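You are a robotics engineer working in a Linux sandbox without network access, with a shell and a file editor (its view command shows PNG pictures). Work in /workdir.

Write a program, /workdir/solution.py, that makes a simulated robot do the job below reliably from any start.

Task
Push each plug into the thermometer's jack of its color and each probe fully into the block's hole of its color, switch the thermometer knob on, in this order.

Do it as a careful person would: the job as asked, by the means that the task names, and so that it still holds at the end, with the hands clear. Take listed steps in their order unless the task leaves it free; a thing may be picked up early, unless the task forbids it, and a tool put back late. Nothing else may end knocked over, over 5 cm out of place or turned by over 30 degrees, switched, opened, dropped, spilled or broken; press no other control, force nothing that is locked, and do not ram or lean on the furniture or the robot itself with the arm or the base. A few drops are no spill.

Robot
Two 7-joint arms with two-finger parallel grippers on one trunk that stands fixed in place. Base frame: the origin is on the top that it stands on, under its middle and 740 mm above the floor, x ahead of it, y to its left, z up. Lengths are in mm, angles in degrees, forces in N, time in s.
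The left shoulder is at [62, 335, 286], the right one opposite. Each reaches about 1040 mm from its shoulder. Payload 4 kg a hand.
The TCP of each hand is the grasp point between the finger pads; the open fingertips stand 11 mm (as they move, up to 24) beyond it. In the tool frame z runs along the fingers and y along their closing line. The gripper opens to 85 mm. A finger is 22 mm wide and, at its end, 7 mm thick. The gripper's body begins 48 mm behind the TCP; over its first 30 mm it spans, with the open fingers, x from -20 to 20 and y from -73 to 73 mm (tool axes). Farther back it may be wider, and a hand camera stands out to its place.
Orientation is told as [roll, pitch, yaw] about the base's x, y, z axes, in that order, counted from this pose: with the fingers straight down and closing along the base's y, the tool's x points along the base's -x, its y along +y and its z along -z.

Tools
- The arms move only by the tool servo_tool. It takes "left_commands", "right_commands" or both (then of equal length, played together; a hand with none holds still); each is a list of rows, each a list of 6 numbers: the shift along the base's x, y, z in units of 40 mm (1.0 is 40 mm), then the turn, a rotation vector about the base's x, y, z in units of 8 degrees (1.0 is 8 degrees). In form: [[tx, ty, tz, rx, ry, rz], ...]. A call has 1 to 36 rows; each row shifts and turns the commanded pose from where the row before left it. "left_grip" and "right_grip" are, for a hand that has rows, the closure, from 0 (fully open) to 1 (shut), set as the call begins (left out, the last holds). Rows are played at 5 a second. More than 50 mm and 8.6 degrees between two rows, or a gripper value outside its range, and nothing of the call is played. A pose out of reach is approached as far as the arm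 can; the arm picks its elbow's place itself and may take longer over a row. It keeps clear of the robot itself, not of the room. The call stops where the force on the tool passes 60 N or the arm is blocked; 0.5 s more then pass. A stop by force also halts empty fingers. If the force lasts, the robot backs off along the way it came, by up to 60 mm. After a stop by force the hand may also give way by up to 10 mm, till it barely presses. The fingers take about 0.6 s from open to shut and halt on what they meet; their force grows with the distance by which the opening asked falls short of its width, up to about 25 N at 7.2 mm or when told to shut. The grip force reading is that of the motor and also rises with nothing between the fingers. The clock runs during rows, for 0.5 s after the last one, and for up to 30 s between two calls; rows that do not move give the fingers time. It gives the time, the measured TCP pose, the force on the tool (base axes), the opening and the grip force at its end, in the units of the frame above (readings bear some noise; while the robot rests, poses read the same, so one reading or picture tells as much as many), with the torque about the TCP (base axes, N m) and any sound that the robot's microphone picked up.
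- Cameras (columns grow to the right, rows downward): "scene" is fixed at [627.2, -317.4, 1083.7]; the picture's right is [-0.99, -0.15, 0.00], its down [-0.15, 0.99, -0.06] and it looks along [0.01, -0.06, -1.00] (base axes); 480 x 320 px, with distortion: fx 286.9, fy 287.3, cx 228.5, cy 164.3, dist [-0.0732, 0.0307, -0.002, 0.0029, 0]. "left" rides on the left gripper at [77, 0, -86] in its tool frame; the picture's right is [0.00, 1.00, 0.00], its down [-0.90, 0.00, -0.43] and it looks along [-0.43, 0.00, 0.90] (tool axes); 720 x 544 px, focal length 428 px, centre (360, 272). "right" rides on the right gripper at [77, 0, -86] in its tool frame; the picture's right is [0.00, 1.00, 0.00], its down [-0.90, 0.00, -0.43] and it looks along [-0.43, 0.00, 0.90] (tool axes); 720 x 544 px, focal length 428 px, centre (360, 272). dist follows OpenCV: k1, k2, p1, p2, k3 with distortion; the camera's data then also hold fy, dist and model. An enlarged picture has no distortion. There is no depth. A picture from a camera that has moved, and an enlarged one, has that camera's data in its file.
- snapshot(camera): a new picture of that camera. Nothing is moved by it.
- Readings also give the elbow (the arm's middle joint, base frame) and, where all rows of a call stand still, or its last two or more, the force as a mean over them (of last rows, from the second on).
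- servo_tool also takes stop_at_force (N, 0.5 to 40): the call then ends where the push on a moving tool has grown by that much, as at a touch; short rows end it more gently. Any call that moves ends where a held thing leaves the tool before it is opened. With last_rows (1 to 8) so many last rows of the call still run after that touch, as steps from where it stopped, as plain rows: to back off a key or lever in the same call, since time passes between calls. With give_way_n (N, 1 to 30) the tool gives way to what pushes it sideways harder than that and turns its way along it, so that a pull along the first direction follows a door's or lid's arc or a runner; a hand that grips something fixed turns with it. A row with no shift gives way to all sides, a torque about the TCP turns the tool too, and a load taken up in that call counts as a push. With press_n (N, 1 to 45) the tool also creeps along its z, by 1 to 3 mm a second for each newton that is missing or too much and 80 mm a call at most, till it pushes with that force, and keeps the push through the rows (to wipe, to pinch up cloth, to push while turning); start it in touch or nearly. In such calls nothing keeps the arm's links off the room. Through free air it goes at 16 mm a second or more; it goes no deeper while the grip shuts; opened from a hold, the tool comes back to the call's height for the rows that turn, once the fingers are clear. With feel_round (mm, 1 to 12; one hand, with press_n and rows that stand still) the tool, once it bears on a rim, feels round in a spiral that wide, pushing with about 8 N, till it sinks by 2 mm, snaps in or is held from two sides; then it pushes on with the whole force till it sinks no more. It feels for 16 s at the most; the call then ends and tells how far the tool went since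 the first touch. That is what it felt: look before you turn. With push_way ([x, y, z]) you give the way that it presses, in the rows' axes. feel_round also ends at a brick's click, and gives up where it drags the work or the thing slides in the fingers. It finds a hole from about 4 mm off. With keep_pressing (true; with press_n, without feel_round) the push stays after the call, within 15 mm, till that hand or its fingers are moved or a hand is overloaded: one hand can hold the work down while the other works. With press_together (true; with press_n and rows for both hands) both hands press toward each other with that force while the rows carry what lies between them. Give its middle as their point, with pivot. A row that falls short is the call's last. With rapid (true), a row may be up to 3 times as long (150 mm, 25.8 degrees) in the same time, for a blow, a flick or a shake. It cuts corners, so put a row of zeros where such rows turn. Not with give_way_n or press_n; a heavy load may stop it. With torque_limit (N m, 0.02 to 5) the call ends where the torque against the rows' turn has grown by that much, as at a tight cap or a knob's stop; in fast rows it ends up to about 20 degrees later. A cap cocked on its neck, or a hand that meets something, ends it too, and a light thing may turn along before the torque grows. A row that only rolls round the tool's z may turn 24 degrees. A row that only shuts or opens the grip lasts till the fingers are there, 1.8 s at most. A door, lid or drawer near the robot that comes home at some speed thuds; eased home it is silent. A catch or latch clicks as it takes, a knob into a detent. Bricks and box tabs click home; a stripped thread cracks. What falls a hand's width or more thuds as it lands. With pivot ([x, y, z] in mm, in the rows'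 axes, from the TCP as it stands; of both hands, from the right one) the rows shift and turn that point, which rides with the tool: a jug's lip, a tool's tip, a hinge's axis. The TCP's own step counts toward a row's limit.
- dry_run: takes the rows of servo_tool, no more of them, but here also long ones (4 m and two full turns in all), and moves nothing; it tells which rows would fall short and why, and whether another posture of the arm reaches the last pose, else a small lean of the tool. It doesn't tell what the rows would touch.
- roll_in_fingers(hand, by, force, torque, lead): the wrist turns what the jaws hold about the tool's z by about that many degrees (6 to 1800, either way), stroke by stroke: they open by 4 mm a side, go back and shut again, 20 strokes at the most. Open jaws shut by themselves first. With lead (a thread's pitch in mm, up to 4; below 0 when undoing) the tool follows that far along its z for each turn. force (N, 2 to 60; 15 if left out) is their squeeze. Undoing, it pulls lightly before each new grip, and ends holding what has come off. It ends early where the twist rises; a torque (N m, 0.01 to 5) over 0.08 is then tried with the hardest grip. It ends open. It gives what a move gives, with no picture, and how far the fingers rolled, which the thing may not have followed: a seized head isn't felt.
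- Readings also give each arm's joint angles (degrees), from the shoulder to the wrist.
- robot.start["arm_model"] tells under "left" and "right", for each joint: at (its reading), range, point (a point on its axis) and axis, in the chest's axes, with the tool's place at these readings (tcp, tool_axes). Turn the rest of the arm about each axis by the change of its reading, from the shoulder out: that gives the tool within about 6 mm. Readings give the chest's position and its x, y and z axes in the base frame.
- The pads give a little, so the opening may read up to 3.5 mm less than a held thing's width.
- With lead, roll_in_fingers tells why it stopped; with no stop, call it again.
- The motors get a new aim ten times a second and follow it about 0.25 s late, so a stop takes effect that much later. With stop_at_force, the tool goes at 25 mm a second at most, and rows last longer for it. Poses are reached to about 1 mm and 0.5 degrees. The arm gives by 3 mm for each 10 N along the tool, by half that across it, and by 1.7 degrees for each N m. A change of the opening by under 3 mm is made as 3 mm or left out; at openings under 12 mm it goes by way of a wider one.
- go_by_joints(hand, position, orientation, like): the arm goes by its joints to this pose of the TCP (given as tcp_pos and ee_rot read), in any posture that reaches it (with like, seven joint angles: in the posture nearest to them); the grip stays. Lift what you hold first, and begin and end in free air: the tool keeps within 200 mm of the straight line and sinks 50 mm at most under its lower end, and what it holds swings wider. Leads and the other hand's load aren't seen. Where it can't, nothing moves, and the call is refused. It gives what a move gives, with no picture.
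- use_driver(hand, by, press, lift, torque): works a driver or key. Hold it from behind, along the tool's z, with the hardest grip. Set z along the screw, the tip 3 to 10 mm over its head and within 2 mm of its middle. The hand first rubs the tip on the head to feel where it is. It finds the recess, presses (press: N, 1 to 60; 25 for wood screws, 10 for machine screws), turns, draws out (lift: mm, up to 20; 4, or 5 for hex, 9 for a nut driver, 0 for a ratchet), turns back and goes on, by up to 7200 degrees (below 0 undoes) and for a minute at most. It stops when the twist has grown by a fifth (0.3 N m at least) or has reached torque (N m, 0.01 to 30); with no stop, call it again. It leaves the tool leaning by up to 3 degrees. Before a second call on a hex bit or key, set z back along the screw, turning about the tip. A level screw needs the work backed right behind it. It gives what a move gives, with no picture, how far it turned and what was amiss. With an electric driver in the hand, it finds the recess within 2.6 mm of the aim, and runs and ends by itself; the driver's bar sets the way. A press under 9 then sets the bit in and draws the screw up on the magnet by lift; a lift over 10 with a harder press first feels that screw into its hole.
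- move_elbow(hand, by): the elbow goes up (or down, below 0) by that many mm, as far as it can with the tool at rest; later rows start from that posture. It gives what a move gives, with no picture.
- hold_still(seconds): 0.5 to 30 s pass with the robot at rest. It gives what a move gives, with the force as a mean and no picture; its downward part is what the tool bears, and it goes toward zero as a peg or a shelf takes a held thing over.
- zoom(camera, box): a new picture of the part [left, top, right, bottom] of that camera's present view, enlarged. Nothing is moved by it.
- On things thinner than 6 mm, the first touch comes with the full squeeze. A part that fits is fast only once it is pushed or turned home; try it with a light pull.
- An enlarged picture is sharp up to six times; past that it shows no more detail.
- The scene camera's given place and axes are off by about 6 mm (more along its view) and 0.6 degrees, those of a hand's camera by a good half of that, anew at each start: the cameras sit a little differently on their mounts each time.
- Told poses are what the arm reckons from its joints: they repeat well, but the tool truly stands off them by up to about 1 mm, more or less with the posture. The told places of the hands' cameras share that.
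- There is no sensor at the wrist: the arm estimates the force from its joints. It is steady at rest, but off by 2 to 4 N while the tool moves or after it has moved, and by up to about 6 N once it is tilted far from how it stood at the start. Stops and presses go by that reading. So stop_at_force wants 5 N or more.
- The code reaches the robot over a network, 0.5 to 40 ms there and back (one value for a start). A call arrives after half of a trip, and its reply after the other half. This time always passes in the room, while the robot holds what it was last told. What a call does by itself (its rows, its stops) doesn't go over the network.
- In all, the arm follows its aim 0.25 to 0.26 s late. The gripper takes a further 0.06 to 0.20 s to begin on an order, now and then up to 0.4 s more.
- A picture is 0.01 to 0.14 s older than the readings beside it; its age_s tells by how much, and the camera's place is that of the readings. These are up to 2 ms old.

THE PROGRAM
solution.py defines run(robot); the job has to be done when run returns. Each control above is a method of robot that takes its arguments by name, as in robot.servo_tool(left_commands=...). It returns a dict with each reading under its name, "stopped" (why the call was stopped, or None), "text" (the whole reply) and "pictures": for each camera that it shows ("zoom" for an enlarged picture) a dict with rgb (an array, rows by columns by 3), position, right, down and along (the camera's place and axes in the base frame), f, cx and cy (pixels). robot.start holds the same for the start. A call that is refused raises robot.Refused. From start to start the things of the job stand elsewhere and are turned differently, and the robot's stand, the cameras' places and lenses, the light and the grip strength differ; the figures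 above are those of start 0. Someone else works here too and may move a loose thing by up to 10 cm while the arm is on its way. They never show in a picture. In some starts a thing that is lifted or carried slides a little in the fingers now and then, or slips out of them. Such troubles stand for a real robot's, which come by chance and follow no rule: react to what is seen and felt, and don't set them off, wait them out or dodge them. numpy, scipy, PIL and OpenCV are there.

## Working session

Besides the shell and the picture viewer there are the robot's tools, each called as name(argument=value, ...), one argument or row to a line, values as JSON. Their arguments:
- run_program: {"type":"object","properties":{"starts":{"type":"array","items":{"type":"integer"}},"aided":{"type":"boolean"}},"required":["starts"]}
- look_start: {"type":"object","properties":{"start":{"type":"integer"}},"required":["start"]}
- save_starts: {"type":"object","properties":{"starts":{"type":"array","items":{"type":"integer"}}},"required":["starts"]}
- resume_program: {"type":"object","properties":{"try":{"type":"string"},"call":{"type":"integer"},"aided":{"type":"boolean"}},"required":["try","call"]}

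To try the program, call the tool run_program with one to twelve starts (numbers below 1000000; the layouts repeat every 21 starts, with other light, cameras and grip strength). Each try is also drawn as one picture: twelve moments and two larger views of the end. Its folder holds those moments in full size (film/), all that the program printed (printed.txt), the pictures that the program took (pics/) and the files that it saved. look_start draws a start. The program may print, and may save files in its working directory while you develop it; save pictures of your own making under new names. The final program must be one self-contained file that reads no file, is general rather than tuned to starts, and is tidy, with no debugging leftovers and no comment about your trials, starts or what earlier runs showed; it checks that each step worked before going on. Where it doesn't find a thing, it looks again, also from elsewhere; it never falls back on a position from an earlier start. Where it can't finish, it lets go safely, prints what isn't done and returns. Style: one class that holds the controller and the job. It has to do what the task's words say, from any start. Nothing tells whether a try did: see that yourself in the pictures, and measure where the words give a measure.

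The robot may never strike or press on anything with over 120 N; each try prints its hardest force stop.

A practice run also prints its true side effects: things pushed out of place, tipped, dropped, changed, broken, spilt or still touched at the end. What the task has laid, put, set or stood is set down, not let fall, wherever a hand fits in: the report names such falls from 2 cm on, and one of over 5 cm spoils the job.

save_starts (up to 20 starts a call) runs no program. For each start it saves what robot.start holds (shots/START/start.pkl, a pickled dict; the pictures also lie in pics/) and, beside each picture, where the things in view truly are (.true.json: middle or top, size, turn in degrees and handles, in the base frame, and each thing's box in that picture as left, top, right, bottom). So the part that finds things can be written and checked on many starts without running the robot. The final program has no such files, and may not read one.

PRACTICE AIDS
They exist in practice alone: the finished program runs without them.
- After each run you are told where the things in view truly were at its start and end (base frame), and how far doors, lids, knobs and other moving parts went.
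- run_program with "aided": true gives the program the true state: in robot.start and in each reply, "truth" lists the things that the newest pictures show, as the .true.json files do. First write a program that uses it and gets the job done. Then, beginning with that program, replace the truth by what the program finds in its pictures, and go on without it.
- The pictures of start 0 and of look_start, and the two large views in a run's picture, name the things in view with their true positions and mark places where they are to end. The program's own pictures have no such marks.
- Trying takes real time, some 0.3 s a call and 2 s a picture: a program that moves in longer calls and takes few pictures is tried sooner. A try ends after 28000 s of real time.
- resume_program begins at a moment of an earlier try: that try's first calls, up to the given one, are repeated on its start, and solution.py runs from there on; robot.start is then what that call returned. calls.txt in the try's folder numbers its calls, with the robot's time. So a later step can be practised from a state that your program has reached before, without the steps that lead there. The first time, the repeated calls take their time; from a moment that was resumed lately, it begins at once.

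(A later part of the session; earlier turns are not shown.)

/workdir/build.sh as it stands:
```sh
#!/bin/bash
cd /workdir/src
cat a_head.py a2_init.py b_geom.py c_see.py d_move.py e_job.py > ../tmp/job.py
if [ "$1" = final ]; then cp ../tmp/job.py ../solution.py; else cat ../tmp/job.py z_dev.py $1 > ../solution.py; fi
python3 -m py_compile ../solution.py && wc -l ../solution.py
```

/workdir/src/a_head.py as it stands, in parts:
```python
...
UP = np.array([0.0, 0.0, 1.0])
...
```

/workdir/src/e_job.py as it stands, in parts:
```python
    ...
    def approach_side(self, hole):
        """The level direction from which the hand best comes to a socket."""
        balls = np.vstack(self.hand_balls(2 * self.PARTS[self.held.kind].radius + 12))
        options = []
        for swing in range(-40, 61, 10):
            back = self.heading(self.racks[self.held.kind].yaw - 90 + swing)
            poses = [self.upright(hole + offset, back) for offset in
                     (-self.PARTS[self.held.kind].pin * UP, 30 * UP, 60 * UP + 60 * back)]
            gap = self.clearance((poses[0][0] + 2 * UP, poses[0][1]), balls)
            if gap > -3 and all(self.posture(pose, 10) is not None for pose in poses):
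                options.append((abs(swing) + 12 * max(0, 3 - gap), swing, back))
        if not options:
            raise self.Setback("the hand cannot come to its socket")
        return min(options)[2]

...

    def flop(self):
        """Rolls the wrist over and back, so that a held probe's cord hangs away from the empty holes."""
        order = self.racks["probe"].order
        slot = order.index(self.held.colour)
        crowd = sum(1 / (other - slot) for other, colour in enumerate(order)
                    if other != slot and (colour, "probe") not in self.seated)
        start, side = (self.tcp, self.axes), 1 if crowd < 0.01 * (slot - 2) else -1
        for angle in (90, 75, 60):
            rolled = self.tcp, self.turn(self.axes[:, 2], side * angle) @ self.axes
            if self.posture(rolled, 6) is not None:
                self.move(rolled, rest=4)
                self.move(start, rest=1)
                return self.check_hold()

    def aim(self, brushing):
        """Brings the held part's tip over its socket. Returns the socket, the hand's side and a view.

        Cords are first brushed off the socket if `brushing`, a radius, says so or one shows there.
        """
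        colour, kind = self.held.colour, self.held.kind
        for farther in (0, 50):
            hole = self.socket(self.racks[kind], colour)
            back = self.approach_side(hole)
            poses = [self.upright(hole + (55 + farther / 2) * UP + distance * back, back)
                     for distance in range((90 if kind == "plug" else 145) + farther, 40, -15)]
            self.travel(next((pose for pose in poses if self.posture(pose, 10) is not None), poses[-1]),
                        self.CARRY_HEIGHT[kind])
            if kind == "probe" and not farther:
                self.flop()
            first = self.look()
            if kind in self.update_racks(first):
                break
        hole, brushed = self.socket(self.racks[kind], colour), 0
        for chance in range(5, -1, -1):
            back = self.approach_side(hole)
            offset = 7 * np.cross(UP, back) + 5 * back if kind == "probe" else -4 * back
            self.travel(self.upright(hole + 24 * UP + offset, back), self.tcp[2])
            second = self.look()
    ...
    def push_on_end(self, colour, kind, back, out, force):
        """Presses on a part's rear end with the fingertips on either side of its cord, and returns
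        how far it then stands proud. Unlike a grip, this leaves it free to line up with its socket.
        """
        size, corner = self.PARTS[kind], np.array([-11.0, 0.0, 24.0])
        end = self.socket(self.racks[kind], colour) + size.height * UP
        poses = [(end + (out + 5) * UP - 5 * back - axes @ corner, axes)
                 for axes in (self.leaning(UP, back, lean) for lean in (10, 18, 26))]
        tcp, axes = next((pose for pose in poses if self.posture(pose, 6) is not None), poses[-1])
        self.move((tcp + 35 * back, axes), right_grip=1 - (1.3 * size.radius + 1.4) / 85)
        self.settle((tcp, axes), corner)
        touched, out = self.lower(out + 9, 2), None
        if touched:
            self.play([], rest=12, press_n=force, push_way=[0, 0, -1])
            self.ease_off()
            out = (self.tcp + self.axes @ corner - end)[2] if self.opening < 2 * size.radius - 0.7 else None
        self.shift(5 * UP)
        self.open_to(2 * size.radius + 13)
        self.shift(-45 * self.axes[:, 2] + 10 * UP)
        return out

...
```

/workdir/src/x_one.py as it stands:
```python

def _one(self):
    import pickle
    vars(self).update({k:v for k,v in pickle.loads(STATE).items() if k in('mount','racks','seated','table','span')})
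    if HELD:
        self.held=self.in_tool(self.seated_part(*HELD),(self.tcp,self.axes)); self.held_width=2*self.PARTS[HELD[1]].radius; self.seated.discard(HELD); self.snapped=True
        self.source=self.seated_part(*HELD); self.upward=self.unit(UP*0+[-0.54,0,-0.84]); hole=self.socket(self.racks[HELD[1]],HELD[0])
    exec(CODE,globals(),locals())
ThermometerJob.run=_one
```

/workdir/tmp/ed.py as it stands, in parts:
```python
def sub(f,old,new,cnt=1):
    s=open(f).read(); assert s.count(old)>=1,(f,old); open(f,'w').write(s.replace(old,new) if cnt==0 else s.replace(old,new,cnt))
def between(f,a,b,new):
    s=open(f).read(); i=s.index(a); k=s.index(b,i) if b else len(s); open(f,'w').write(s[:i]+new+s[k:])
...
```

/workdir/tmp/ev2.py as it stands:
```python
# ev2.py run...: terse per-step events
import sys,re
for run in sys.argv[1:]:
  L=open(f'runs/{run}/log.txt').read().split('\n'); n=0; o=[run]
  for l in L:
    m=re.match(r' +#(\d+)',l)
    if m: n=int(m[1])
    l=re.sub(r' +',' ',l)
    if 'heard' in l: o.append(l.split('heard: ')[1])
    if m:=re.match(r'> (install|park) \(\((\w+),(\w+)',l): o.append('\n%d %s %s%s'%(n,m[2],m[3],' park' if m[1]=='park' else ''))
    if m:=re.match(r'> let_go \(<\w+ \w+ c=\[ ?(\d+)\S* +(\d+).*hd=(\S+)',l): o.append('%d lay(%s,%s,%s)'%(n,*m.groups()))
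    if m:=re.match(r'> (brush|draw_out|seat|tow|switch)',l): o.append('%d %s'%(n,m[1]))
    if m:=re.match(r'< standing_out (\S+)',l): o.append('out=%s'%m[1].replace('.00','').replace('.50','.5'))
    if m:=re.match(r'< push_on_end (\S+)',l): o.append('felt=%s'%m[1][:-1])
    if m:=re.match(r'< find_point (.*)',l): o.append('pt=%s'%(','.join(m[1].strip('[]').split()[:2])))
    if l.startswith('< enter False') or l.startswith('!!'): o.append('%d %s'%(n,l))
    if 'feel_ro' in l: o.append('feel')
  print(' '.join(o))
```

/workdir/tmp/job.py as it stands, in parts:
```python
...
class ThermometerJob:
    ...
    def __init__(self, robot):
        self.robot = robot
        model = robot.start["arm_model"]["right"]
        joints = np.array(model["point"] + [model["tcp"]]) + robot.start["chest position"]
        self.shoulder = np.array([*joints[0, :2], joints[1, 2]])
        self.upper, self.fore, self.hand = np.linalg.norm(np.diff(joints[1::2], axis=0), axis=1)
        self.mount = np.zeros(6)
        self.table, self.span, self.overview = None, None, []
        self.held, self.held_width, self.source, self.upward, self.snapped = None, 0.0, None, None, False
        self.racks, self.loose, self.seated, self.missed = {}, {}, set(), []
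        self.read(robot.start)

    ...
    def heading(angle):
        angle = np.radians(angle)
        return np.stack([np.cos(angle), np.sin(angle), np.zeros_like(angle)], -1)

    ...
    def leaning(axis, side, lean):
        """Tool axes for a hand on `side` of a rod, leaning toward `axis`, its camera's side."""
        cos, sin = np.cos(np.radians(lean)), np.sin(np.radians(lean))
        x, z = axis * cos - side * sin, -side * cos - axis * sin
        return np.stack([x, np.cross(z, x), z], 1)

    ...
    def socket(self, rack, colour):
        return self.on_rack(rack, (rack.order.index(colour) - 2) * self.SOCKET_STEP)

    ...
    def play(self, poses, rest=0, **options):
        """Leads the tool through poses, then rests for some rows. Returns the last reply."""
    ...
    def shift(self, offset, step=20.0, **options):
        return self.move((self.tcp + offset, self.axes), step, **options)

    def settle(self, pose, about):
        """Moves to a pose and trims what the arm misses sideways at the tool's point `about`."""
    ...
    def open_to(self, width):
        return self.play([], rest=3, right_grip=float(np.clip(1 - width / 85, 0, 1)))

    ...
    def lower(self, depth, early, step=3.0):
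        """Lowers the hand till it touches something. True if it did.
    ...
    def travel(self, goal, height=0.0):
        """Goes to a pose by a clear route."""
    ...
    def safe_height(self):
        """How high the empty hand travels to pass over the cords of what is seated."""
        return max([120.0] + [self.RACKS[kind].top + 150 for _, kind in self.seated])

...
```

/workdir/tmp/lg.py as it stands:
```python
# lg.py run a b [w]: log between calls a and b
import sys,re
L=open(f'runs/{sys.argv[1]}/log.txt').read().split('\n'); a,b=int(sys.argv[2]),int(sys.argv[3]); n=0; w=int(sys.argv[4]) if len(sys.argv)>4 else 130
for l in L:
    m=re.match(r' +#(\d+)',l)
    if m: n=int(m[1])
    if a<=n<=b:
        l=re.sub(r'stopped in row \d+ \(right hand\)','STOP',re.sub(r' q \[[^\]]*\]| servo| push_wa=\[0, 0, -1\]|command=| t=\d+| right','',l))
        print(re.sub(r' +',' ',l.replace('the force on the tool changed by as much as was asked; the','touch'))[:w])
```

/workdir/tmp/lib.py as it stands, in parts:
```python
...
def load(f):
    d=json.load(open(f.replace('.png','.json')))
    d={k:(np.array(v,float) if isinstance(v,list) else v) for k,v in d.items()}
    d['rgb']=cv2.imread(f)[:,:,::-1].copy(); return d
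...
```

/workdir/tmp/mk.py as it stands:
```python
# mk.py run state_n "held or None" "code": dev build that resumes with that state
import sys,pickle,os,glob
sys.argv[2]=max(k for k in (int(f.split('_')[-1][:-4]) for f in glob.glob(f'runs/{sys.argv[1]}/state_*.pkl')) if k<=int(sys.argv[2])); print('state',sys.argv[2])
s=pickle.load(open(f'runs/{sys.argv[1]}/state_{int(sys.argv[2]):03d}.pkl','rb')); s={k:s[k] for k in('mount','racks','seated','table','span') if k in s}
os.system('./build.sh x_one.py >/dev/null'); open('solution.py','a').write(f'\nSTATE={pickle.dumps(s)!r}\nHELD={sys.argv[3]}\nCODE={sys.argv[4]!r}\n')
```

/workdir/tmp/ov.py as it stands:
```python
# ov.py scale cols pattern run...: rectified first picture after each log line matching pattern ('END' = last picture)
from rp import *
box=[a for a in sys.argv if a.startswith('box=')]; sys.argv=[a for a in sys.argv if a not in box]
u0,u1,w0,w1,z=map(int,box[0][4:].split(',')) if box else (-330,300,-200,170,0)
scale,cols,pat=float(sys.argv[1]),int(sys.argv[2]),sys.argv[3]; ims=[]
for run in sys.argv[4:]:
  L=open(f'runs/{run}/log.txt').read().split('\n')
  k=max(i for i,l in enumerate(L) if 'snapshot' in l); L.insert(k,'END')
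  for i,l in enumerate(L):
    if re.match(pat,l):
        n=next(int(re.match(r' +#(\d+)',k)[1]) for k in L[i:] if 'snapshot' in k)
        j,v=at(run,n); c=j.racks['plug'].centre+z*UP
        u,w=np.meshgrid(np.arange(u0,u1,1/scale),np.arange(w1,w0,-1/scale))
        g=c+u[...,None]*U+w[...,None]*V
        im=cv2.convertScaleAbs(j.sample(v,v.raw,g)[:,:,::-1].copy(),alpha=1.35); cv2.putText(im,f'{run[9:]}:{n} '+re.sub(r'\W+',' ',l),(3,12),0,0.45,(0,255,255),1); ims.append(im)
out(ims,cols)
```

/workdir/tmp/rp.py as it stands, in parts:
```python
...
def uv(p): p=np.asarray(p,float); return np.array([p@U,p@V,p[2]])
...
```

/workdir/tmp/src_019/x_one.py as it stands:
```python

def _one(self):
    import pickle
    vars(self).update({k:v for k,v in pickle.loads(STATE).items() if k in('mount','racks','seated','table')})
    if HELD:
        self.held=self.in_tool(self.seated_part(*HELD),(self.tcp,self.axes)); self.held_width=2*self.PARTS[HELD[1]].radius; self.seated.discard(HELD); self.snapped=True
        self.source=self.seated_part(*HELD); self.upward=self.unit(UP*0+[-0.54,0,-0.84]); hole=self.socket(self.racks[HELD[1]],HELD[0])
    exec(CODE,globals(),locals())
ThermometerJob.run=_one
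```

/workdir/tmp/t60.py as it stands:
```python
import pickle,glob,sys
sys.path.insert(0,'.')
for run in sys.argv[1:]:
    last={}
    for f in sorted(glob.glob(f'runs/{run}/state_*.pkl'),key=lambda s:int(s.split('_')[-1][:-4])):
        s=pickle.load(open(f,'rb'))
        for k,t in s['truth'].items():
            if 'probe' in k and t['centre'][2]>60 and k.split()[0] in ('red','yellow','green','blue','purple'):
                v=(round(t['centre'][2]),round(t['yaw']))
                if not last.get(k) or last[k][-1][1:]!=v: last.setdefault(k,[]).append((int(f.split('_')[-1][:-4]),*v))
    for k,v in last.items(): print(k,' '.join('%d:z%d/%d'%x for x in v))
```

```bash
cd /workdir && sed -n 1,120p src/d_move.py; grep -n "def leaning" -A12 src/b_geom.py; grep -n "def cord_near" -A22 src/c_see.py; grep -n "def standing_out" -A22 src/c_see.py; cat tmp/ed.py
```

```text
    # ------------------------------------------------------------------ reach and clearance

    def posture(self, pose, spare=0.0):
        """Joint angles for a pose with the forearm unrolled; None near a limit or singularity."""
        tcp, axes = pose
        line = tcp - self.hand * axes[:, 2] - self.shoulder
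        reach = np.linalg.norm(line)
        if not 300 < reach < self.upper + self.fore - 9 - spare:
            return None
        at_shoulder, at_wrist = (np.degrees(np.arccos((a * a + reach ** 2 - b * b) / (2 * a * reach)))
                                 for a, b in ((self.upper, self.fore), (self.fore, self.upper)))
        bend = self.angle_between(line, axes[:, 2]) - at_wrist
        if not -40 < bend < 112 - spare / 2:
            return None
        hinge = self.unit(np.cross(line, axes[:, 2]))
        arm = self.turn(hinge, -at_shoulder) @ line / reach
        roll = np.degrees(np.arctan2(axes[:, 0] @ hinge, -axes[:, 1] @ hinge))
        if abs(roll) > 160 - spare or arm[2] < -0.2:
            return None
        swing = self.bearing(arm)
        twist = np.degrees(np.arctan2(hinge @ np.cross(self.heading(swing + 90), arm),
                                      hinge @ self.heading(swing + 90)))
        return np.array([swing, self.angle_between(arm, UP), twist, at_shoulder + at_wrist, 0, bend, roll])

    def strain(self, pose):
        """A cost for poses close to the shoulder or with a straight wrist, where the arm writhes."""
        joints = self.posture(pose)
        return 1.5 * max(0, joints[3] - 108) + 0.5 * max(0, 10 - joints[5])

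    def hand_balls(self, opening):
        """Balls (x, y, z, radius in the tool frame) that cover the fingers, and the rest."""
        tip, half = self.finger_reach(opening), opening / 2
        fingers = [(x, side * (half + 3.5), tip - z, 4.5)
                   for x, side, z in product((-7, 0, 7), (-1, 1), (4, 12, 20, 28))]
        body = [(0, side * y, z, radius) for side in (-1, 1) for y, z, radius in (
            (half + 9, tip - 32, 12), (half + 17, tip - 54, 14), (half / 2 + 38, -55, 15),
            (52, -74, 17), (24, -68, 21), (0, -68, 21))]
        body += [(x, y, z, 6) for x, y, z in product((75, 93), (-9, 9), (-106, -84))]
        body += [(58, y, -148, 26) for y in (-26, 0, 26)]
        body += [(-42, y, z, 15) for y, z in product((-10, 10), (-97, -120))]
        body += [(0, 0, -z, 46) for z in range(125, 330, 40)]
        return np.array(fingers, float), np.array(body, float)

    def rod_distance(self, points, part):
        """How far points are from a part's surface."""
        size = self.PARTS[part.kind]
        offset = points - part.centre
        along = offset @ part.axis
        return np.min([np.linalg.norm(offset - np.clip(along, low, high)[:, None] * part.axis, axis=1) - radius
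                       for low, high, radius in ((3 - size.half, size.half, size.radius),
                                                 (-size.half - size.pin, size.half + 10, 2.2))], 0)

    def clearance(self, pose, balls, table=True):
        """The least gap between balls on the tool and the table, wall, racks and seated parts."""
        points = pose[0] + balls[:, :3] @ pose[1].T
        gaps = [points[:, 2] if table else np.full(len(points), np.inf)]
        if self.table:
            inward = (points - self.table.front) @ self.table.inward
            gaps.append(self.TABLE_DEPTH - inward)
            # Nothing is known of the room beside the table, so the arm does not stretch out there.
            gaps.append(np.maximum(inward + 110, 850 - np.linalg.norm((points - self.shoulder)[:, :2], axis=1)))
        boxes = [(self.on_rack(rack, 0, (rack.back - rack.front) / 2), rack.yaw, self.RACK_HALF,
                  (rack.back + rack.front) / 2, rack.top) for rack in self.racks.values()]
        if "plug" in self.racks:
            meter = self.racks["plug"]
            boxes.append((self.on_rack(meter, *self.KNOB_PLACE), meter.yaw, 8, 15, self.KNOB_TOP))
        for centre, yaw, length, width, top in boxes:
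            local = np.abs((points - centre) @ self.turn(UP, yaw)) - (length, width, 0)
            local[:, 2] = points[:, 2] - top
            gaps.append(np.linalg.norm(np.maximum(local, 0), axis=1) + np.minimum(local.max(1), 0))
        gaps += [self.rod_distance(points, self.seated_part(*name)) for name in self.seated]
        return float((np.min(gaps, 0) - balls[:, 3]).min())

    @staticmethod
    def between(start, end, about, step, turn=7.5):
        """Poses from after `start` up to `end` that carry the tool's point `about` straight."""
        first, last = (tcp + axes @ about for tcp, axes in (start, end))
        spin = Rotation.from_matrix(end[1] @ start[1].T).as_rotvec(degrees=True)
        length = np.linalg.norm(last - first) + np.radians(np.linalg.norm(spin)) * np.linalg.norm(about)
        count = int(max(1, np.ceil(length / step), np.ceil(np.linalg.norm(spin) / turn)))
        shares = np.arange(1, count + 1) / count
        turned = Rotation.from_rotvec(np.outer(shares, spin), degrees=True).as_matrix() @ start[1]
        return [(first + share * (last - first) - axes @ about, axes) for share, axes in zip(shares, turned)]

    def drawn_in(self, poses, about, centre, limit):
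        """The poses, shifted level so that the tool's point `about` strays no farther from
        `centre` than `limit`, or than it is in the first or last of them."""
        offsets = [tcp + axes @ about - centre for tcp, axes in poses]
        limit = max(limit, np.linalg.norm(offsets[0]), np.linalg.norm(offsets[-1]))
        excess = [np.linalg.norm(offset[:2]) - np.sqrt(max(limit ** 2 - offset[2] ** 2, 0)) for offset in offsets]
        return [(tcp - max(over, 0) * self.unit(offset * (1, 1, 0)), axes)
                for (tcp, axes), offset, over in zip(poses, offsets, excess)]

    def raised(self, pose, level, draw, ease):
        """A pose lifted to `level`, drawn toward the shoulder and eased toward an unbent wrist."""
        tcp, axes = pose
        lift, outward = max(level - tcp[2], 0), self.unit((tcp - self.shoulder) * (1, 1, 0))
        easy = self.unit(outward / 2 - UP)
        tilt = self.turn(self.unit(np.cross(axes[:, 2], easy)),
                         ease * min(lift / 80, 1) * self.angle_between(axes[:, 2], easy))
        return tcp + lift * UP - outward * min(draw, lift / 2), tilt @ axes

    def route(self, goal, height):
        """Poses that lead to the goal at `height` or as much above it as needed; None if none."""
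        start, balls = (self.tcp, self.axes), np.vstack(self.hand_balls(self.opening))
        if self.held:
            size = self.PARTS[self.held.kind]
            rod = self.held.centre + np.outer(np.linspace(2 - size.half - size.pin, size.half, 9), self.held.axis)
            balls = np.vstack([balls, np.c_[rod, np.full(9, 3.0)]])
        margin = min(8.0, self.clearance(start, balls) - 1.5, self.clearance(goal, balls) - 1.5)
        middle = (start[0] + goal[0]) / 2
        outward = self.unit((middle - self.shoulder) * (1, 1, 0))
        upright = (self.shoulder * (1, 1, 0) + outward * min(540, (middle - self.shoulder) @ outward)
                   + middle[2] * UP, self.leaning(outward, UP, 0))
        for ease, via, rise, draw in product((0, 0.4, 0.8), ([], [upright]), (0, 30, 70, 120, 180), (0, 60)):
            level = max(height, min(start[0][2], goal[0][2])) + rise
            stops = [start] + [self.raised(pose, level, draw, ease) for pose in [start] + via + [goal]] + [goal]
            poses = [start] + [pose for a, b in zip(stops, stops[1:]) if a[0] is not b[0]
                               for pose in self.between(a, b, np.zeros(3), 22 if self.held else 36)]
            poses = self.drawn_in(poses, -self.hand * UP, self.shoulder, self.upper + self.fore - 25)
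29:    def leaning(axis, side, lean):
30-        """Tool axes for a hand on `side` of a rod, leaning toward `axis`, its camera's side."""
31-        cos, sin = np.cos(np.radians(lean)), np.sin(np.radians(lean))
32-        x, z = axis * cos - side * sin, -side * cos - axis * sin
33-        return np.stack([x, np.cross(z, x), z], 1)
34-
35-    def on_rack(self, rack, along, behind=0.0):
36-        """A point of a rack's top, measured from the middle of its row of sockets."""
37-        return rack.centre + along * self.heading(rack.yaw) + behind * self.heading(rack.yaw + 90)
38-
39-    def socket(self, rack, colour):
40-        return self.on_rack(rack, (rack.order.index(colour) - 2) * self.SOCKET_STEP)
41-
395:    def cord_near(self, view, colour, hole):
396-        """Whether another lead's cord shows where a part in this hole would pinch it."""
397-        grid = self.plane_grid(hole + 1.5 * UP, 9, 0.5)
398-        near = np.linalg.norm(grid - hole, axis=2) < 8.5
399-        others = sum(mask for name, mask in view.masks.items() if name != colour) * view.open
400-        return np.sum(self.sample(view, others, grid)[near] > 0.7) > 30
401-
378:    def standing_out(self, view, colour, kind):
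379-        """About how far a part stands out of its socket, by its rear end; None if it is not there."""
380-        size = self.PARTS[kind]
381-        steps = np.mgrid[-1.4:1.5:0.7, -1.4:1.5:0.7, -2:size.pin + 1:0.5].reshape(3, -1).T
382-        end = self.socket(self.racks[kind], colour) + (size.height - 0.7) * UP
383-        across = self.unit(np.cross(UP, view.origin - end))
384-        arc = np.radians(np.r_[-145:146:10])
385-        spokes = np.outer(np.cos(arc), np.cross(across, UP)) + np.outer(np.sin(arc), across)
386-        inner = np.vstack([end + (size.radius - 0.9) * spokes] + [
387-            end + rise * UP + side * width * across for side in (-1, 1) for rise, width in ((7, 2.2), (9, 1.8))])
388-        outer = inner + 1.6 * np.vstack([spokes, -across, -across, across, across])
389-        inner, outer = inner + steps[:, None], outer + steps[:, None]
390-        edge = np.linalg.norm(self.sample(view, view.rgb, inner) - self.sample(view, view.rgb, outer), axis=2)
391-        inside, around = (self.sample(view, view.masks[colour], points) for points in (inner, outer))
392-        scores = (inside * (np.minimum(edge / 5, 1) + 1 - around)).mean(1) / 2 - 0.003 * np.sum(steps[:, :2] ** 2, 1)
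393-        return float(steps[scores.argmax(), 2]) if scores.max() > 0.28 else None
394-
395-    def cord_near(self, view, colour, hole):
396-        """Whether another lead's cord shows where a part in this hole would pinch it."""
397-        grid = self.plane_grid(hole + 1.5 * UP, 9, 0.5)
398-        near = np.linalg.norm(grid - hole, axis=2) < 8.5
399-        others = sum(mask for name, mask in view.masks.items() if name != colour) * view.open
400-        return np.sum(self.sample(view, others, grid)[near] > 0.7) > 30
def sub(f,old,new,cnt=1):
    s=open(f).read(); assert s.count(old)>=1,(f,old); open(f,'w').write(s.replace(old,new) if cnt==0 else s.replace(old,new,cnt))
def between(f,a,b,new):
    s=open(f).read(); i=s.index(a); k=s.index(b,i) if b else len(s); open(f,'w').write(s[:i]+new+s[k:])
H,I,G,C,D,J,Z=['/workdir/src/'+n for n in 'a_head.py a2_init.py b_geom.py c_see.py d_move.py e_job.py z_dev.py'.split()]
```

```bash
cd /workdir && cat > tmp/e33.py <<'E'
from ed import *
between(J,"    def flop(self):","    def aim(self",'''    def turn_probe(self, colour, start, by):
        """Turns a seated probe about its axis, from above, to swing its cord round."""
        end = self.socket(self.racks["probe"], colour) + self.PARTS["probe"].height * UP
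        poses = [(end + 8 * UP, self.leaning(self.heading(self.racks["probe"].yaw + 90 + angle), UP, 0))
                 for angle in (start, start + by)]
        self.open_to(30)
        self.travel((poses[0][0] + 70 * UP, poses[0][1]), self.safe_height())
        self.settle((poses[0][0] + 22 * UP, poses[0][1]), np.zeros(3))
        if not self.lower(22, 22):
            self.play([], rest=4, right_grip=1.0)
            self.play(self.between((self.tcp, self.axes), poses[1], np.zeros(3), 20, 5), torque_limit=0.3)
            self.open_to(30)
        self.shift(80 * UP)

''')
sub(J,'''            if kind == "probe" and not farther:
                self.flop()
''','')
sub(J,"options.append((abs(swing) + 12","options.append((abs(swing - self.swing) + 12")
sub(I,"        self.racks, self.loose,","        self.swing = 0\n        self.racks, self.loose,")
sub(Z,"flop","turn_probe")
E
cd tmp && python3 e33.py && cd .. && python3 tmp/mk.py 026_start7 3 None "
def top():
    self.open_to(85); self.look_at(self.socket(self.racks['probe'],'green')-20*self.table.inward,260,0); self.update_racks(self.look())
self.swing=-35; self.install(('blue','probe')); top()
self.turn_probe('blue',-35,35); top()
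self.turn_probe('blue',0,50); top()
self.swing=0; self.install(('red','probe')); top()
self.turn_probe('red',-80,80); top()
self.turn_probe('red',0,-80); top()
self.turn_probe('red',0,-80); top()
"
```

```text
state 3
```

resume_program(
  try="023_start7",
  call=357,
  aided=true,
)

```text
start 7: the program ran to its end; ended at 721 s after 60 calls; force stops 0; side effects: none; picture: runs/027_start7/film.png
truly, at the start (base frame, mm): red lead middle [890.0, -477.0, 2.0]; red plug middle [813.0, -578.0, 6.0], turned -47.0 degrees; red probe middle [758.0, -569.0, 7.0], turned -47.0 degrees; yellow lead middle [881.0, -359.0, 2.0]; yellow plug middle [809.0, -457.0, 6.0], turned -48.0 degrees; yellow probe middle [756.0, -448.0, 7.0], turned -48.0 degrees; green lead middle [538.0, -36.0, 2.0]; green plug middle [505.0, -158.0, 6.0], turned -25.0 degrees; green probe middle [452.0, -171.0, 7.0], turned -25.0 degrees; blue lead middle [916.0, -542.0, 2.0]; blue plug middle [854.0, -652.0, 6.0], turned -39.0 degrees; blue probe middle [799.0, -651.0, 7.0], turned -39.0 degrees; purple lead middle [573.0, -157.0, 2.0]; purple plug middle [508.0, -266.0, 6.0], turned -40.0 degrees; purple probe middle [454.0, -265.0, 7.0], turned -40.0 degrees; thermometer knob middle [653.0, -453.0, 43.0], turned to 0.0 degrees (shut 0.0, open 90.0)
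truly, at the end (base frame, mm): red lead middle [519.0, -255.0, 25.0]; red plug middle [581.0, -298.0, 49.0], turned -60.0 degrees; red probe middle [461.0, -77.0, 7.0], turned -143.0 degrees; yellow lead middle [524.0, -350.0, 48.0]; yellow plug middle [609.0, -329.0, 46.0], turned -58.0 degrees; yellow probe middle [408.0, -251.0, 7.0], turned -139.0 degrees; green lead middle [554.0, -279.0, 31.0]; green plug middle [638.0, -360.0, 46.0], turned -51.0 degrees; green probe middle [336.0, -259.0, 7.0], turned -112.0 degrees; blue lead middle [738.0, -307.0, 83.0]; blue plug middle [666.0, -391.0, 46.0], turned -39.0 degrees; blue probe middle [724.0, -310.0, 70.0], turned -110.0 degrees; purple lead middle [607.0, -340.0, 50.0]; purple plug middle [694.0, -422.0, 46.0], turned -43.0 degrees; purple probe middle [409.0, -333.0, 6.0], turned -115.0 degrees; thermometer knob middle [651.0, -453.0, 43.0], turned to 0.0 degrees (shut 0.0, open 90.0)
truly, parts that move: thermometer knob turns from 0 (shut) to 90 (open) degrees: 0 at the start, 0 to 0 on the way, 0 at the end
The blue probe has snapped in but may stand proud.
ENDED NameError("name 'self' is not defined")
real 109 s
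```

```bash
cd /workdir && python3 tmp/ev2.py 027_start7; python3 tmp/lg.py 027_start7 28 60 150 | cut -c1-150; sed -i 's/exec(CODE,globals(),locals())/exec(CODE,{**globals(),**locals()})/' src/x_one.py; cat > tmp/t62.py <<'E'
# rack motion over a run (my estimates)
from rp import *
for run in sys.argv[1:]:
    last={}; o=[]
    for f in sorted(glob.glob(f'runs/{run}/state_*.pkl'),key=lambda s:int(s.split('_')[-1][:-4])):
        s=pickle.load(open(f,'rb'))
        for k,r in s['racks'].items():
            if k not in last: last[k]=(r,r)
            a,b=last[k]
            if np.linalg.norm(r.centre-b.centre)>4 or abs(r.yaw-b.yaw)>2:
                o.append('%s %s(%.0f,%.0f,%.0f°)'%(f.split('_')[-1][:-4],k[:2],*uv(r.centre-a.centre)[:2],r.yaw-a.yaw)); last[k]=(a,r)
    print(run,' '.join(o))
E
PYTHONPATH=$PYTHONPATH:tmp python3 tmp/t62.py 026_start7 023_start2 023_start3 023_start7 023_start9
```

```text
027_start7 
0 blue probe 15 seat pt=-0.2,0.7 snap out=0 felt=Non out=-2 felt=Non out=0.5 felt=Non
 #28 6 press_n=16.3 [720.9 277. 146.2] F [-6.4 -6.3 14.2] w 13.3 
 #29 6 press_n=16.3 [721. 277.9 146.5] F [-5.2 -6.4 15.7] w 13.3 
 #30 6 press_n=16.3 [721.1 278.3 146.9] F [-4.9 -6.6 16.4] w 13.3 
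 #31 8 press_n=16.3 [720.5 275.9 128.5] F [0.6 0.2 9. ] w 13.7 
 #32 6 press_n=16.3 [720.9 276. 114.7] F [1. 0.2 8.4] w 13.7 
 #33 6 press_n=16.3 [720.6 275.8 112.1] F [-2. -2.8 14.7] w 13.7 heard: snap
 #34 6 press_n=16.3 [720.5 275.9 112. ] F [-1.1 -2.1 15.9] w 13.7 
 #35 6 press_n=4 [720.2 275.3 112.2] F [2.1 1.5 5.9] w 13.7 
 #36 3 grip=0.68 [720.1 275.3 112.2] F [-1.5 -0.6 2.2] w 27.4 
 #37 1 [716.4 273.9 119.7] F [-1. -0.7 1.6] w 27.4 
 #38 3 [694.7 243.3 144.6] F [-0.8 -1.8 0. ] w 27.4 
 #39 snapshot
< standing_out 0.00
> push_on_end (blue,probe,[-0.6 -0.8 0. ],2,10)
 #40 2 grip=0.88 [703.6 254.9 146.7] F [-1.7 -0.6 0.5] w 10.3 
 #41 3 [724.9 283.3 146.3] F [-2.5 -1.1 0.7] w 10.3 
 #42 2 [725.4 282.1 146.6] F [-1.9 -0.6 0.7] w 10.3 
 #43 4 stop_at=6 [726.1 283.2 138.6] F [-1.8 1.3 4.1] w 10.6 
 #44 1 [725.2 281.7 140.1] F [-2.2 -0.1 0.2] w 10.3 
 #45 3 grip=0.68 [725.3 281.8 141.1] F [-2.1 0.2 0.4] w 27.4 
 #46 3 [701. 250. 170.8] F [-1.4 -0.6 -0.3] w 27.4 
< push_on_end None
 #47 snapshot
< standing_out -2.00
> push_on_end (blue,probe,[-0.6 -0.8 0. ],2,25)
 #48 2 grip=0.88 [703.4 254.9 146.2] F [-1. -0.8 -0.2] w 10.3 
 #49 3 [725.3 282.6 146.8] F [-1.3 -1.6 -0.7] w 10.3 
 #50 4 stop_at=6 [725.9 283.3 138.6] F [-1.6 -0.9 3.8] w 10.6 
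 #51 1 [725.2 281.4 139.9] F [-1.3 -0.7 1. ] w 10.3 
 #52 3 grip=0.68 [725.3 282.2 141.1] F [-1.4 -1. 0.9] w 27.4 
 #53 3 [700.4 249.8 170.4] F [-1. -1.4 1.1] w 27.4 
< push_on_end None
 #54 snapshot
< standing_out 0.50
> push_on_end (blue,probe,[-0.6 -0.8 0. ],2,40)
 #55 2 grip=0.88 [703.6 254.7 146.7] F [-0.9 -0.6 0.4] w 10.3 
 #56 3 [725.6 282.6 146.5] F [-1.7 -1.8 1.2] w 10.3 
 #57 4 stop_at=6 [725.8 283.8 138.2] F [-1.7 -1.4 4.1] w 10.6 
 #58 1 [724.9 283.2 139.9] F [-1.5 -1.2 1.1] w 10.3 
 #59 3 grip=0.68 [725.2 283.1 140.2] F [-1.4 -1. 0.9] w 27.4 
 #60 3 [699.6 251. 170.2] F [-0.2 -0.6 -0.4] w 27.7 
< push_on_end None
Traceback (most recent call last):
 File "solution.py", line 1532, in run
 try: ThermometerJob(_Robot(robot)).run()
 ~~~~~~~~~~~~~~~~~~~~~~~~~~~~~~~~~^^
 File "solution.py", line 1542, in _one
 exec(CODE,globals(),locals())
 ~~~~^^^^^^^^^^^^^^^^^^^^^^^^^
 File "<string>", line 4, in <module>
 File "<string>", line 3, in top
NameError: name 'self' is not defined


026_start7 309 pl(-11,-17,11°)
023_start2 007 pl(5,2,1°) 013 pl(6,6,1°) 013 pr(5,6,-0°) 072 pl(7,10,4°) 415 pl(5,7,4°) 619 pl(9,14,-0°)
023_start3 019 pr(4,2,1°) 021 pl(5,1,2°) 238 pl(-0,-1,2°) 558 pl(7,2,-2°)
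023_start7 009 pr(5,-1,-1°) 015 pr(3,2,-1°) 018 pl(4,2,2°) 284 pl(0,-0,2°) 714 pl(-8,-14,12°) 719 pl(-4,-9,8°)
023_start9 622 pl(-6,-12,7°) 627 pl(-2,-7,3°)
```

```bash
cd /workdir && PYTHONPATH=$PYTHONPATH:tmp python3 tmp/ov.py 0.6 4 '> park \(\((yellow|red)|> install \(\((blue,plug|blue,probe)' 023_start2 023_start3 023_start7 023_start9 box=-280,300,-180,170,20
```

```text
(no output)
```

View /workdir/tmp/a.png

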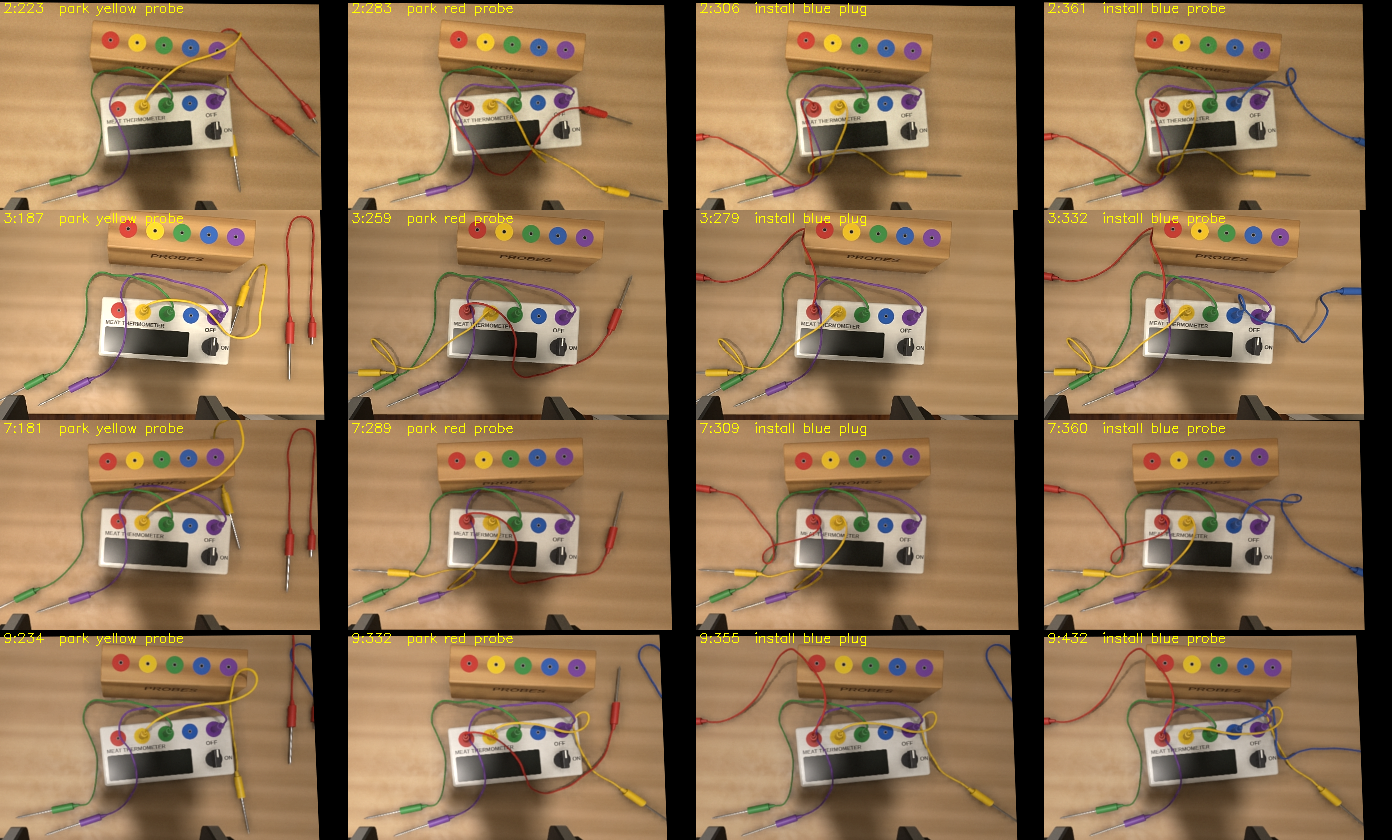

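```bash
cd /workdir && sed -i 's/touched, out = self.lower(out + 9, 2), None/touched, out = self.lower(out + 15, 2), None/' src/e_job.py && python3 tmp/mk.py 026_start7 3 None "
def top():
    self.open_to(85); self.look_at(self.socket(self.racks['probe'],'green')-20*self.table.inward,260,0); self.update_racks(self.look())
self.seated.add(('blue','probe')); top()
self.turn_probe('blue',-35,35); top()
self.turn_probe('blue',0,50); top()
self.swing=0; self.install(('red','probe')); top()
self.turn_probe('red',-80,80); top()
self.turn_probe('red',0,-80); top()
self.turn_probe('red',0,-80); top()
" && grep -c . runs/027_start7/calls.txt; tail -2 runs/027_start7/calls.txt | cut -c1-100
```

```text
state 3
417
416 719.7 s servo_tool
417 720.8 s servo_tool
```

resume_program(
  try="027_start7",
  call=417,
  aided=true,
)

```text
start 7: the program ran to its end; ended at 904 s after 114 calls; force stops 0; side effects: none; picture: runs/028_start7/film.png
truly, at the start (base frame, mm): red lead middle [890.0, -477.0, 2.0]; red plug middle [813.0, -578.0, 6.0], turned -47.0 degrees; red probe middle [758.0, -569.0, 7.0], turned -47.0 degrees; yellow lead middle [881.0, -359.0, 2.0]; yellow plug middle [809.0, -457.0, 6.0], turned -48.0 degrees; yellow probe middle [756.0, -448.0, 7.0], turned -48.0 degrees; green lead middle [538.0, -36.0, 2.0]; green plug middle [505.0, -158.0, 6.0], turned -25.0 degrees; green probe middle [452.0, -171.0, 7.0], turned -25.0 degrees; blue lead middle [916.0, -542.0, 2.0]; blue plug middle [854.0, -652.0, 6.0], turned -39.0 degrees; blue probe middle [799.0, -651.0, 7.0], turned -39.0 degrees; purple lead middle [573.0, -157.0, 2.0]; purple plug middle [508.0, -266.0, 6.0], turned -40.0 degrees; purple probe middle [454.0, -265.0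, 7.0], turned -40.0 degrees; thermometer knob middle [653.0, -453.0, 43.0], turned to 0.0 degrees (shut 0.0, open 90.0)
truly, at the end (base frame, mm): red lead middle [654.0, -304.0, 99.0]; red plug middle [581.0, -298.0, 49.0], turned -60.0 degrees; red probe middle [631.0, -224.0, 70.0], turned -129.0 degrees; yellow lead middle [524.0, -350.0, 48.0]; yellow plug middle [609.0, -329.0, 46.0], turned -58.0 degrees; yellow probe middle [408.0, -251.0, 7.0], turned -139.0 degrees; green lead middle [553.0, -279.0, 31.0]; green plug middle [638.0, -360.0, 46.0], turned -51.0 degrees; green probe middle [336.0, -259.0, 7.0], turned -112.0 degrees; blue lead middle [736.0, -305.0, 82.0]; blue plug middle [666.0, -391.0, 46.0], turned -39.0 degrees; blue probe middle [724.0, -309.0, 70.0], turned -26.0 degrees; purple lead middle [607.0, -340.0, 50.0]; purple plug middle [694.0, -422.0, 46.0], turned -43.0 degrees; purple probe middle [409.0, -333.0, 6.0], turned -115.0 degrees; thermometer knob middle [651.0, -453.0, 43.0], turned to 0.0 degrees (shut 0.0, open 90.0)
truly, parts that move: thermometer knob turns from 0 (shut) to 90 (open) degrees: 0 at the start, 0 to 0 on the way, 0 at the end
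real 184 s
```

```bash
cd /workdir && python3 tmp/ev2.py 028_start7; python3 tmp/t60.py 028_start7; N=$(grep -A3 -B0 "snapshot" runs/028_start7/log.txt | grep -o "#[0-9]* snapshot" | tr -d '#a-z' | awk 'p&&$1==p+1{printf "%s ",$1}{p=$1}'); echo $N; python3 tmp/pv.py 028_start7 0.6 4 $N crop=90,20,650,440
```

```text
028_start7 
28 red probe 41 seat pt=-0.8,-0.4 snap out=-1.5 felt=0.3
blue probe 3:z70/-110 15:z70/-76 27:z70/-26
red probe 43:z194/-56 45:z163/-56 51:z143/-56 64:z70/-55 88:z70/24 101:z70/-56 113:z70/-129
4 16 28 76 89 102 114
```

View /workdir/tmp/a.png

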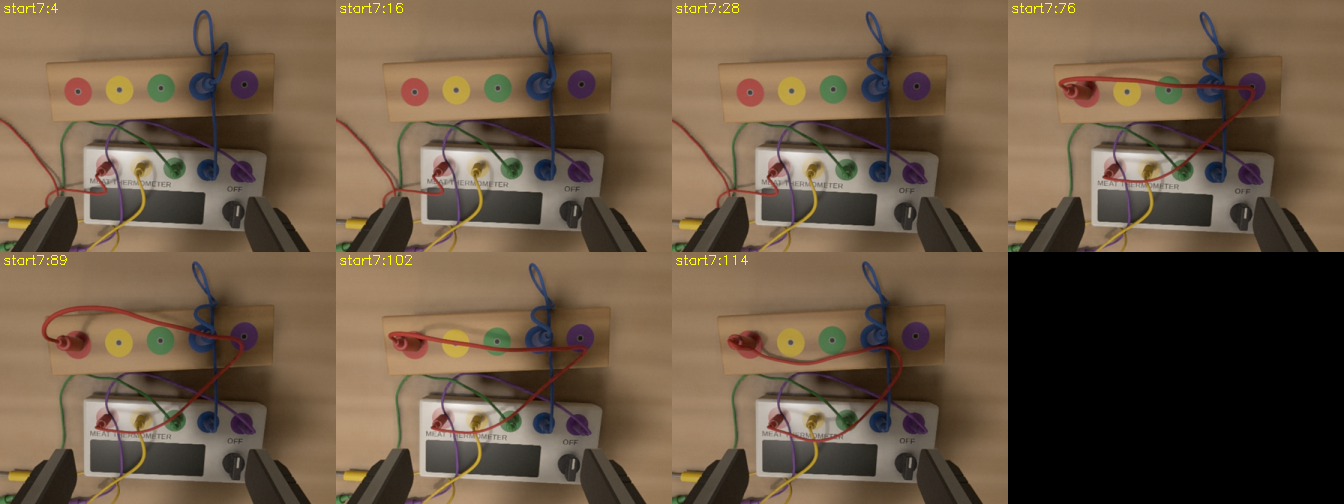

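```bash
cd /workdir && python3 tmp/mk.py 028_start7 114 None "
def top():
    self.open_to(85); self.look_at(self.socket(self.racks['probe'],'green')-20*self.table.inward,260,0); self.update_racks(self.look())
self.seated|={('blue','probe'),('red','probe')}
for colour,by in (('blue',-110),('red',-40)):
    end = self.socket(self.racks['probe'], colour) + self.PARTS['probe'].height * UP
    ax=lambda angle: self.leaning(self.heading(self.racks['probe'].yaw + 90 + angle), UP, 0)
    a0=20
    self.open_to(30)
    self.travel((end+78*UP, ax(a0)), self.safe_height())
    self.settle((end+26*UP, ax(a0)), np.zeros(3))
    self.lower(22,22)
    self.play([], rest=4, right_grip=1.0)
    p=self.tcp.copy()
    for k in range(8):
        self.play([(p+(6*k+(i+1)*0.75)*UP, ax(a0+a)) for i,a in enumerate((-8,-16,-24,-32,-24,-16,-8,0))],rest=2)
    self.look()
    self.play(self.between((self.tcp, self.axes), (self.tcp,ax(a0+by)), np.zeros(3), 20, 8),rest=3)
    self.look()
    for k in range(3): self.play([],rest=10,press_n=14,push_way=[0,0,-1])
    self.ease_off()
    self.open_to(30); self.shift(80*UP); top()
" && tail -1 runs/028_start7/calls.txt
```

```text
state 114
531 904.5 s snapshot
```

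resume_program(
  try="028_start7",
  call=531,
  aided=true,
)

```text
start 7: the program ran to its end; ended at 1003 s after 52 calls; force stops 0; side effects: none; picture: runs/029_start7/film.png
truly, at the start (base frame, mm): red lead middle [890.0, -477.0, 2.0]; red plug middle [813.0, -578.0, 6.0], turned -47.0 degrees; red probe middle [758.0, -569.0, 7.0], turned -47.0 degrees; yellow lead middle [881.0, -359.0, 2.0]; yellow plug middle [809.0, -457.0, 6.0], turned -48.0 degrees; yellow probe middle [756.0, -448.0, 7.0], turned -48.0 degrees; green lead middle [538.0, -36.0, 2.0]; green plug middle [505.0, -158.0, 6.0], turned -25.0 degrees; green probe middle [452.0, -171.0, 7.0], turned -25.0 degrees; blue lead middle [916.0, -542.0, 2.0]; blue plug middle [854.0, -652.0, 6.0], turned -39.0 degrees; blue probe middle [799.0, -651.0, 7.0], turned -39.0 degrees; purple lead middle [573.0, -157.0, 2.0]; purple plug middle [508.0, -266.0, 6.0], turned -40.0 degrees; purple probe middle [454.0, -265.0, 7.0], turned -40.0 degrees; thermometer knob middle [653.0, -453.0, 43.0], turned to 0.0 degrees (shut 0.0, open 90.0)
truly, at the end (base frame, mm): red lead middle [637.0, -313.0, 100.0]; red plug middle [581.0, -298.0, 49.0], turned -60.0 degrees; red probe middle [636.0, -221.0, 81.0], turned -161.0 degrees; yellow lead middle [525.0, -350.0, 48.0]; yellow plug middle [609.0, -329.0, 46.0], turned -58.0 degrees; yellow probe middle [408.0, -251.0, 7.0], turned -139.0 degrees; green lead middle [552.0, -277.0, 31.0]; green plug middle [638.0, -360.0, 46.0], turned -51.0 degrees; green probe middle [337.0, -259.0, 7.0], turned -112.0 degrees; blue lead middle [742.0, -338.0, 78.0]; blue plug middle [666.0, -391.0, 46.0], turned -39.0 degrees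; blue probe middle [704.0, -327.0, 70.0], turned -151.0 degrees; purple lead middle [606.0, -342.0, 48.0]; purple plug middle [694.0, -423.0, 46.0], turned -43.0 degrees; purple probe middle [409.0, -333.0, 6.0], turned -115.0 degrees; thermometer knob middle [651.0, -453.0, 43.0], turned to 0.0 degrees (shut 0.0, open 90.0)
truly, parts that move: thermometer knob turns from 0 (shut) to 90 (open) degrees: 0 at the start, 0 to 0 on the way, 0 at the end
real 182 s
```

```bash
cd /workdir && python3 tmp/lg.py 029_start7 1 52 150 | grep -v '^[<>]' | cut -c1-110; python3 tmp/t60.py 029_start7; python3 tmp/pv.py 029_start7 0.55 4 14 26 40 52
```

```text
 #1 3 grip=0.65 [690.1 218.1 236.6] F [0.6 0.2 0.9] w 29.6 
 #2 7 [731.6 291.8 197.5] F [ 0.4 -1.1 0.7] w 29.6 
 #3 4 [731.9 291.3 145.3] F [ 0.3 -1. 1.3] w 29.6 
 #4 8 stop_at=6 [732. 292. 122.3] F [ 1.1 -1.3 1. ] w 29.6 
 #5 4 grip=1.0 [731.9 292.1 122.3] F [ 0.7 -1.5 1.2] w 13.7 
 #6 10 [732.1 291.5 127.8] F [ 0.6 -1.5 -4. ] w 13.7 
 #7 10 [731.9 292.2 134.4] F [ 0.7 -0.1 -3.6] w 13.7 
 #8 10 [732.1 292.1 140.6] F [ 0.4 -0.5 -4.2] w 13.7 
 #9 10 [732.2 292.1 147.1] F [ 0.6 -1.3 -2.2] w 13.7 
 #10 10 [731.6 292.2 152.2] F [ 1.2 -1.5 -3.8] w 13.7 
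 #11 10 [732. 292. 159.8] F [ 0.7 -1.8 -1. ] w 13.7 
 #12 10 [731.8 292.5 165.3] F [ 2.4 -0. -0.2] w 13.7 heard: pop
 #13 10 [731.9 292. 169.9] F [-0.4 0. 1.4] w 13.7 
 #14 snapshot
 #15 17 [731.6 292. 170.4] F [ 0.7 -0.4 1.8] w 13.7 
 #16 snapshot
 #17 10 press_n=14 [732.1 292.2 148.9] F [ 0.2 -0.7 6.7] w 13.7 
 #18 10 press_n=14 [732. 292.7 128.4] F [-0.6 -0. 6.9] w 13.7 
 #19 10 press_n=14 [732.1 292.3 122.1] F [-2.8 -2.5 11. ] w 13.7 heard: snap
 #20 6 press_n=4 [732.1 292.3 122.1] F [-1.3 -0.6 5.8] w 13.7 
 #21 3 grip=0.65 [732.3 292. 119.8] F [-0.5 0.1 0.4] w 30.0 
 #22 5 [731.8 292. 199.4] F [-0.4 -0.6 1.8] w 30.0 
 #23 3 grip=0.0 [732. 291.9 199.3] F [-0.4 -0.7 2.1] w 85.1 
 #24 15 [689.4 218.8 236.5] F [ 0.8 -1.8 0.6] w 85.1 
 #25 snapshot
 #26 snapshot
 #27 3 grip=0.65 [689.4 218.8 236.4] F [ 1. -1.7 0.3] w 29.6 
 #28 7 [606.6 286.9 197.5] F [ 0.8 -0.8 1.4] w 29.6 
 #29 4 [606.1 286.3 144.8] F [ 0.5 -0.9 1.2] w 29.6 
 #30 8 stop_at=6 [605.7 286.4 122.4] F [ 1.2 -0.1 2.1] w 29.6 
 #31 4 grip=1.0 [605.7 286.2 122.2] F [ 1.3 -0.2 2.2] w 13.7 
 #32 10 [605.6 286.2 127.2] F [ 0.9 -0.2 -3.2] w 13.7 
 #33 10 [605.9 286.7 134.1] F [-0.3 0.5 -4.4] w 13.7 
 #34 10 [605.8 285.8 140. ] F [-1.2 -0.8 -5.5] w 13.7 
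 #35 10 [605.5 286.3 146.5] F [ 0.5 -1.1 -6.5] w 14.1 
 #36 10 [605.8 286.3 152.8] F [ 1.5 -0.2 -4.9] w 13.7 
 #37 10 [606.2 285.9 159. ] F [ 0.6 -0.8 -4.3] w 13.7 
 #38 10 [605.7 286.4 164.6] F [ 0.7 -1.1 -3. ] w 13.7 
 #39 10 [605.6 287. 170.3] F [ 1.8 -1. -3.3] w 13.7 
 #40 snapshot
 #41 8 [605.2 287.2 169.8] F [ 0.9 0.1 -7. ] w 14.4 
 #42 snapshot
 #43 10 press_n=14 [606.3 290.9 138.2] F [0.1 2.4 2.2] w 13.3 
 #44 10 press_n=14 [606.2 290.8 137.6] F [-0.9 4. 8.8] w 13.3 
 #45 10 press_n=14 [606.2 290.8 137.2] F [-1.2 4.2 8.7] w 13.3 
 #46 6 press_n=4 [605.1 286. 136.6] F [-1.3 2.3 1.3] w 13.3 
 #47 3 grip=0.65 [605.4 286.4 136.6] F [-0.1 0.7 1.2] w 30.0 
 #48 4 [604.7 286.4 217.1] F [-0.3 0.4 -0.1] w 30.0 
 #49 3 grip=0.0 [604.9 286.6 216.7] F [-0. 0.6 -0. ] w 84.7 
 #50 7 [690.8 218.6 236.2] F [ 0.2 -1.8 2.6] w 84.7 
 #51 snapshot
 #52 snapshot

red probe 14:z70/-129 40:z117/-116 42:z117/-155 51:z81/-161
blue probe 14:z118/-26 16:z118/-136 25:z70/-136 40:z83/-157 42:z84/-160 51:z70/-151
```

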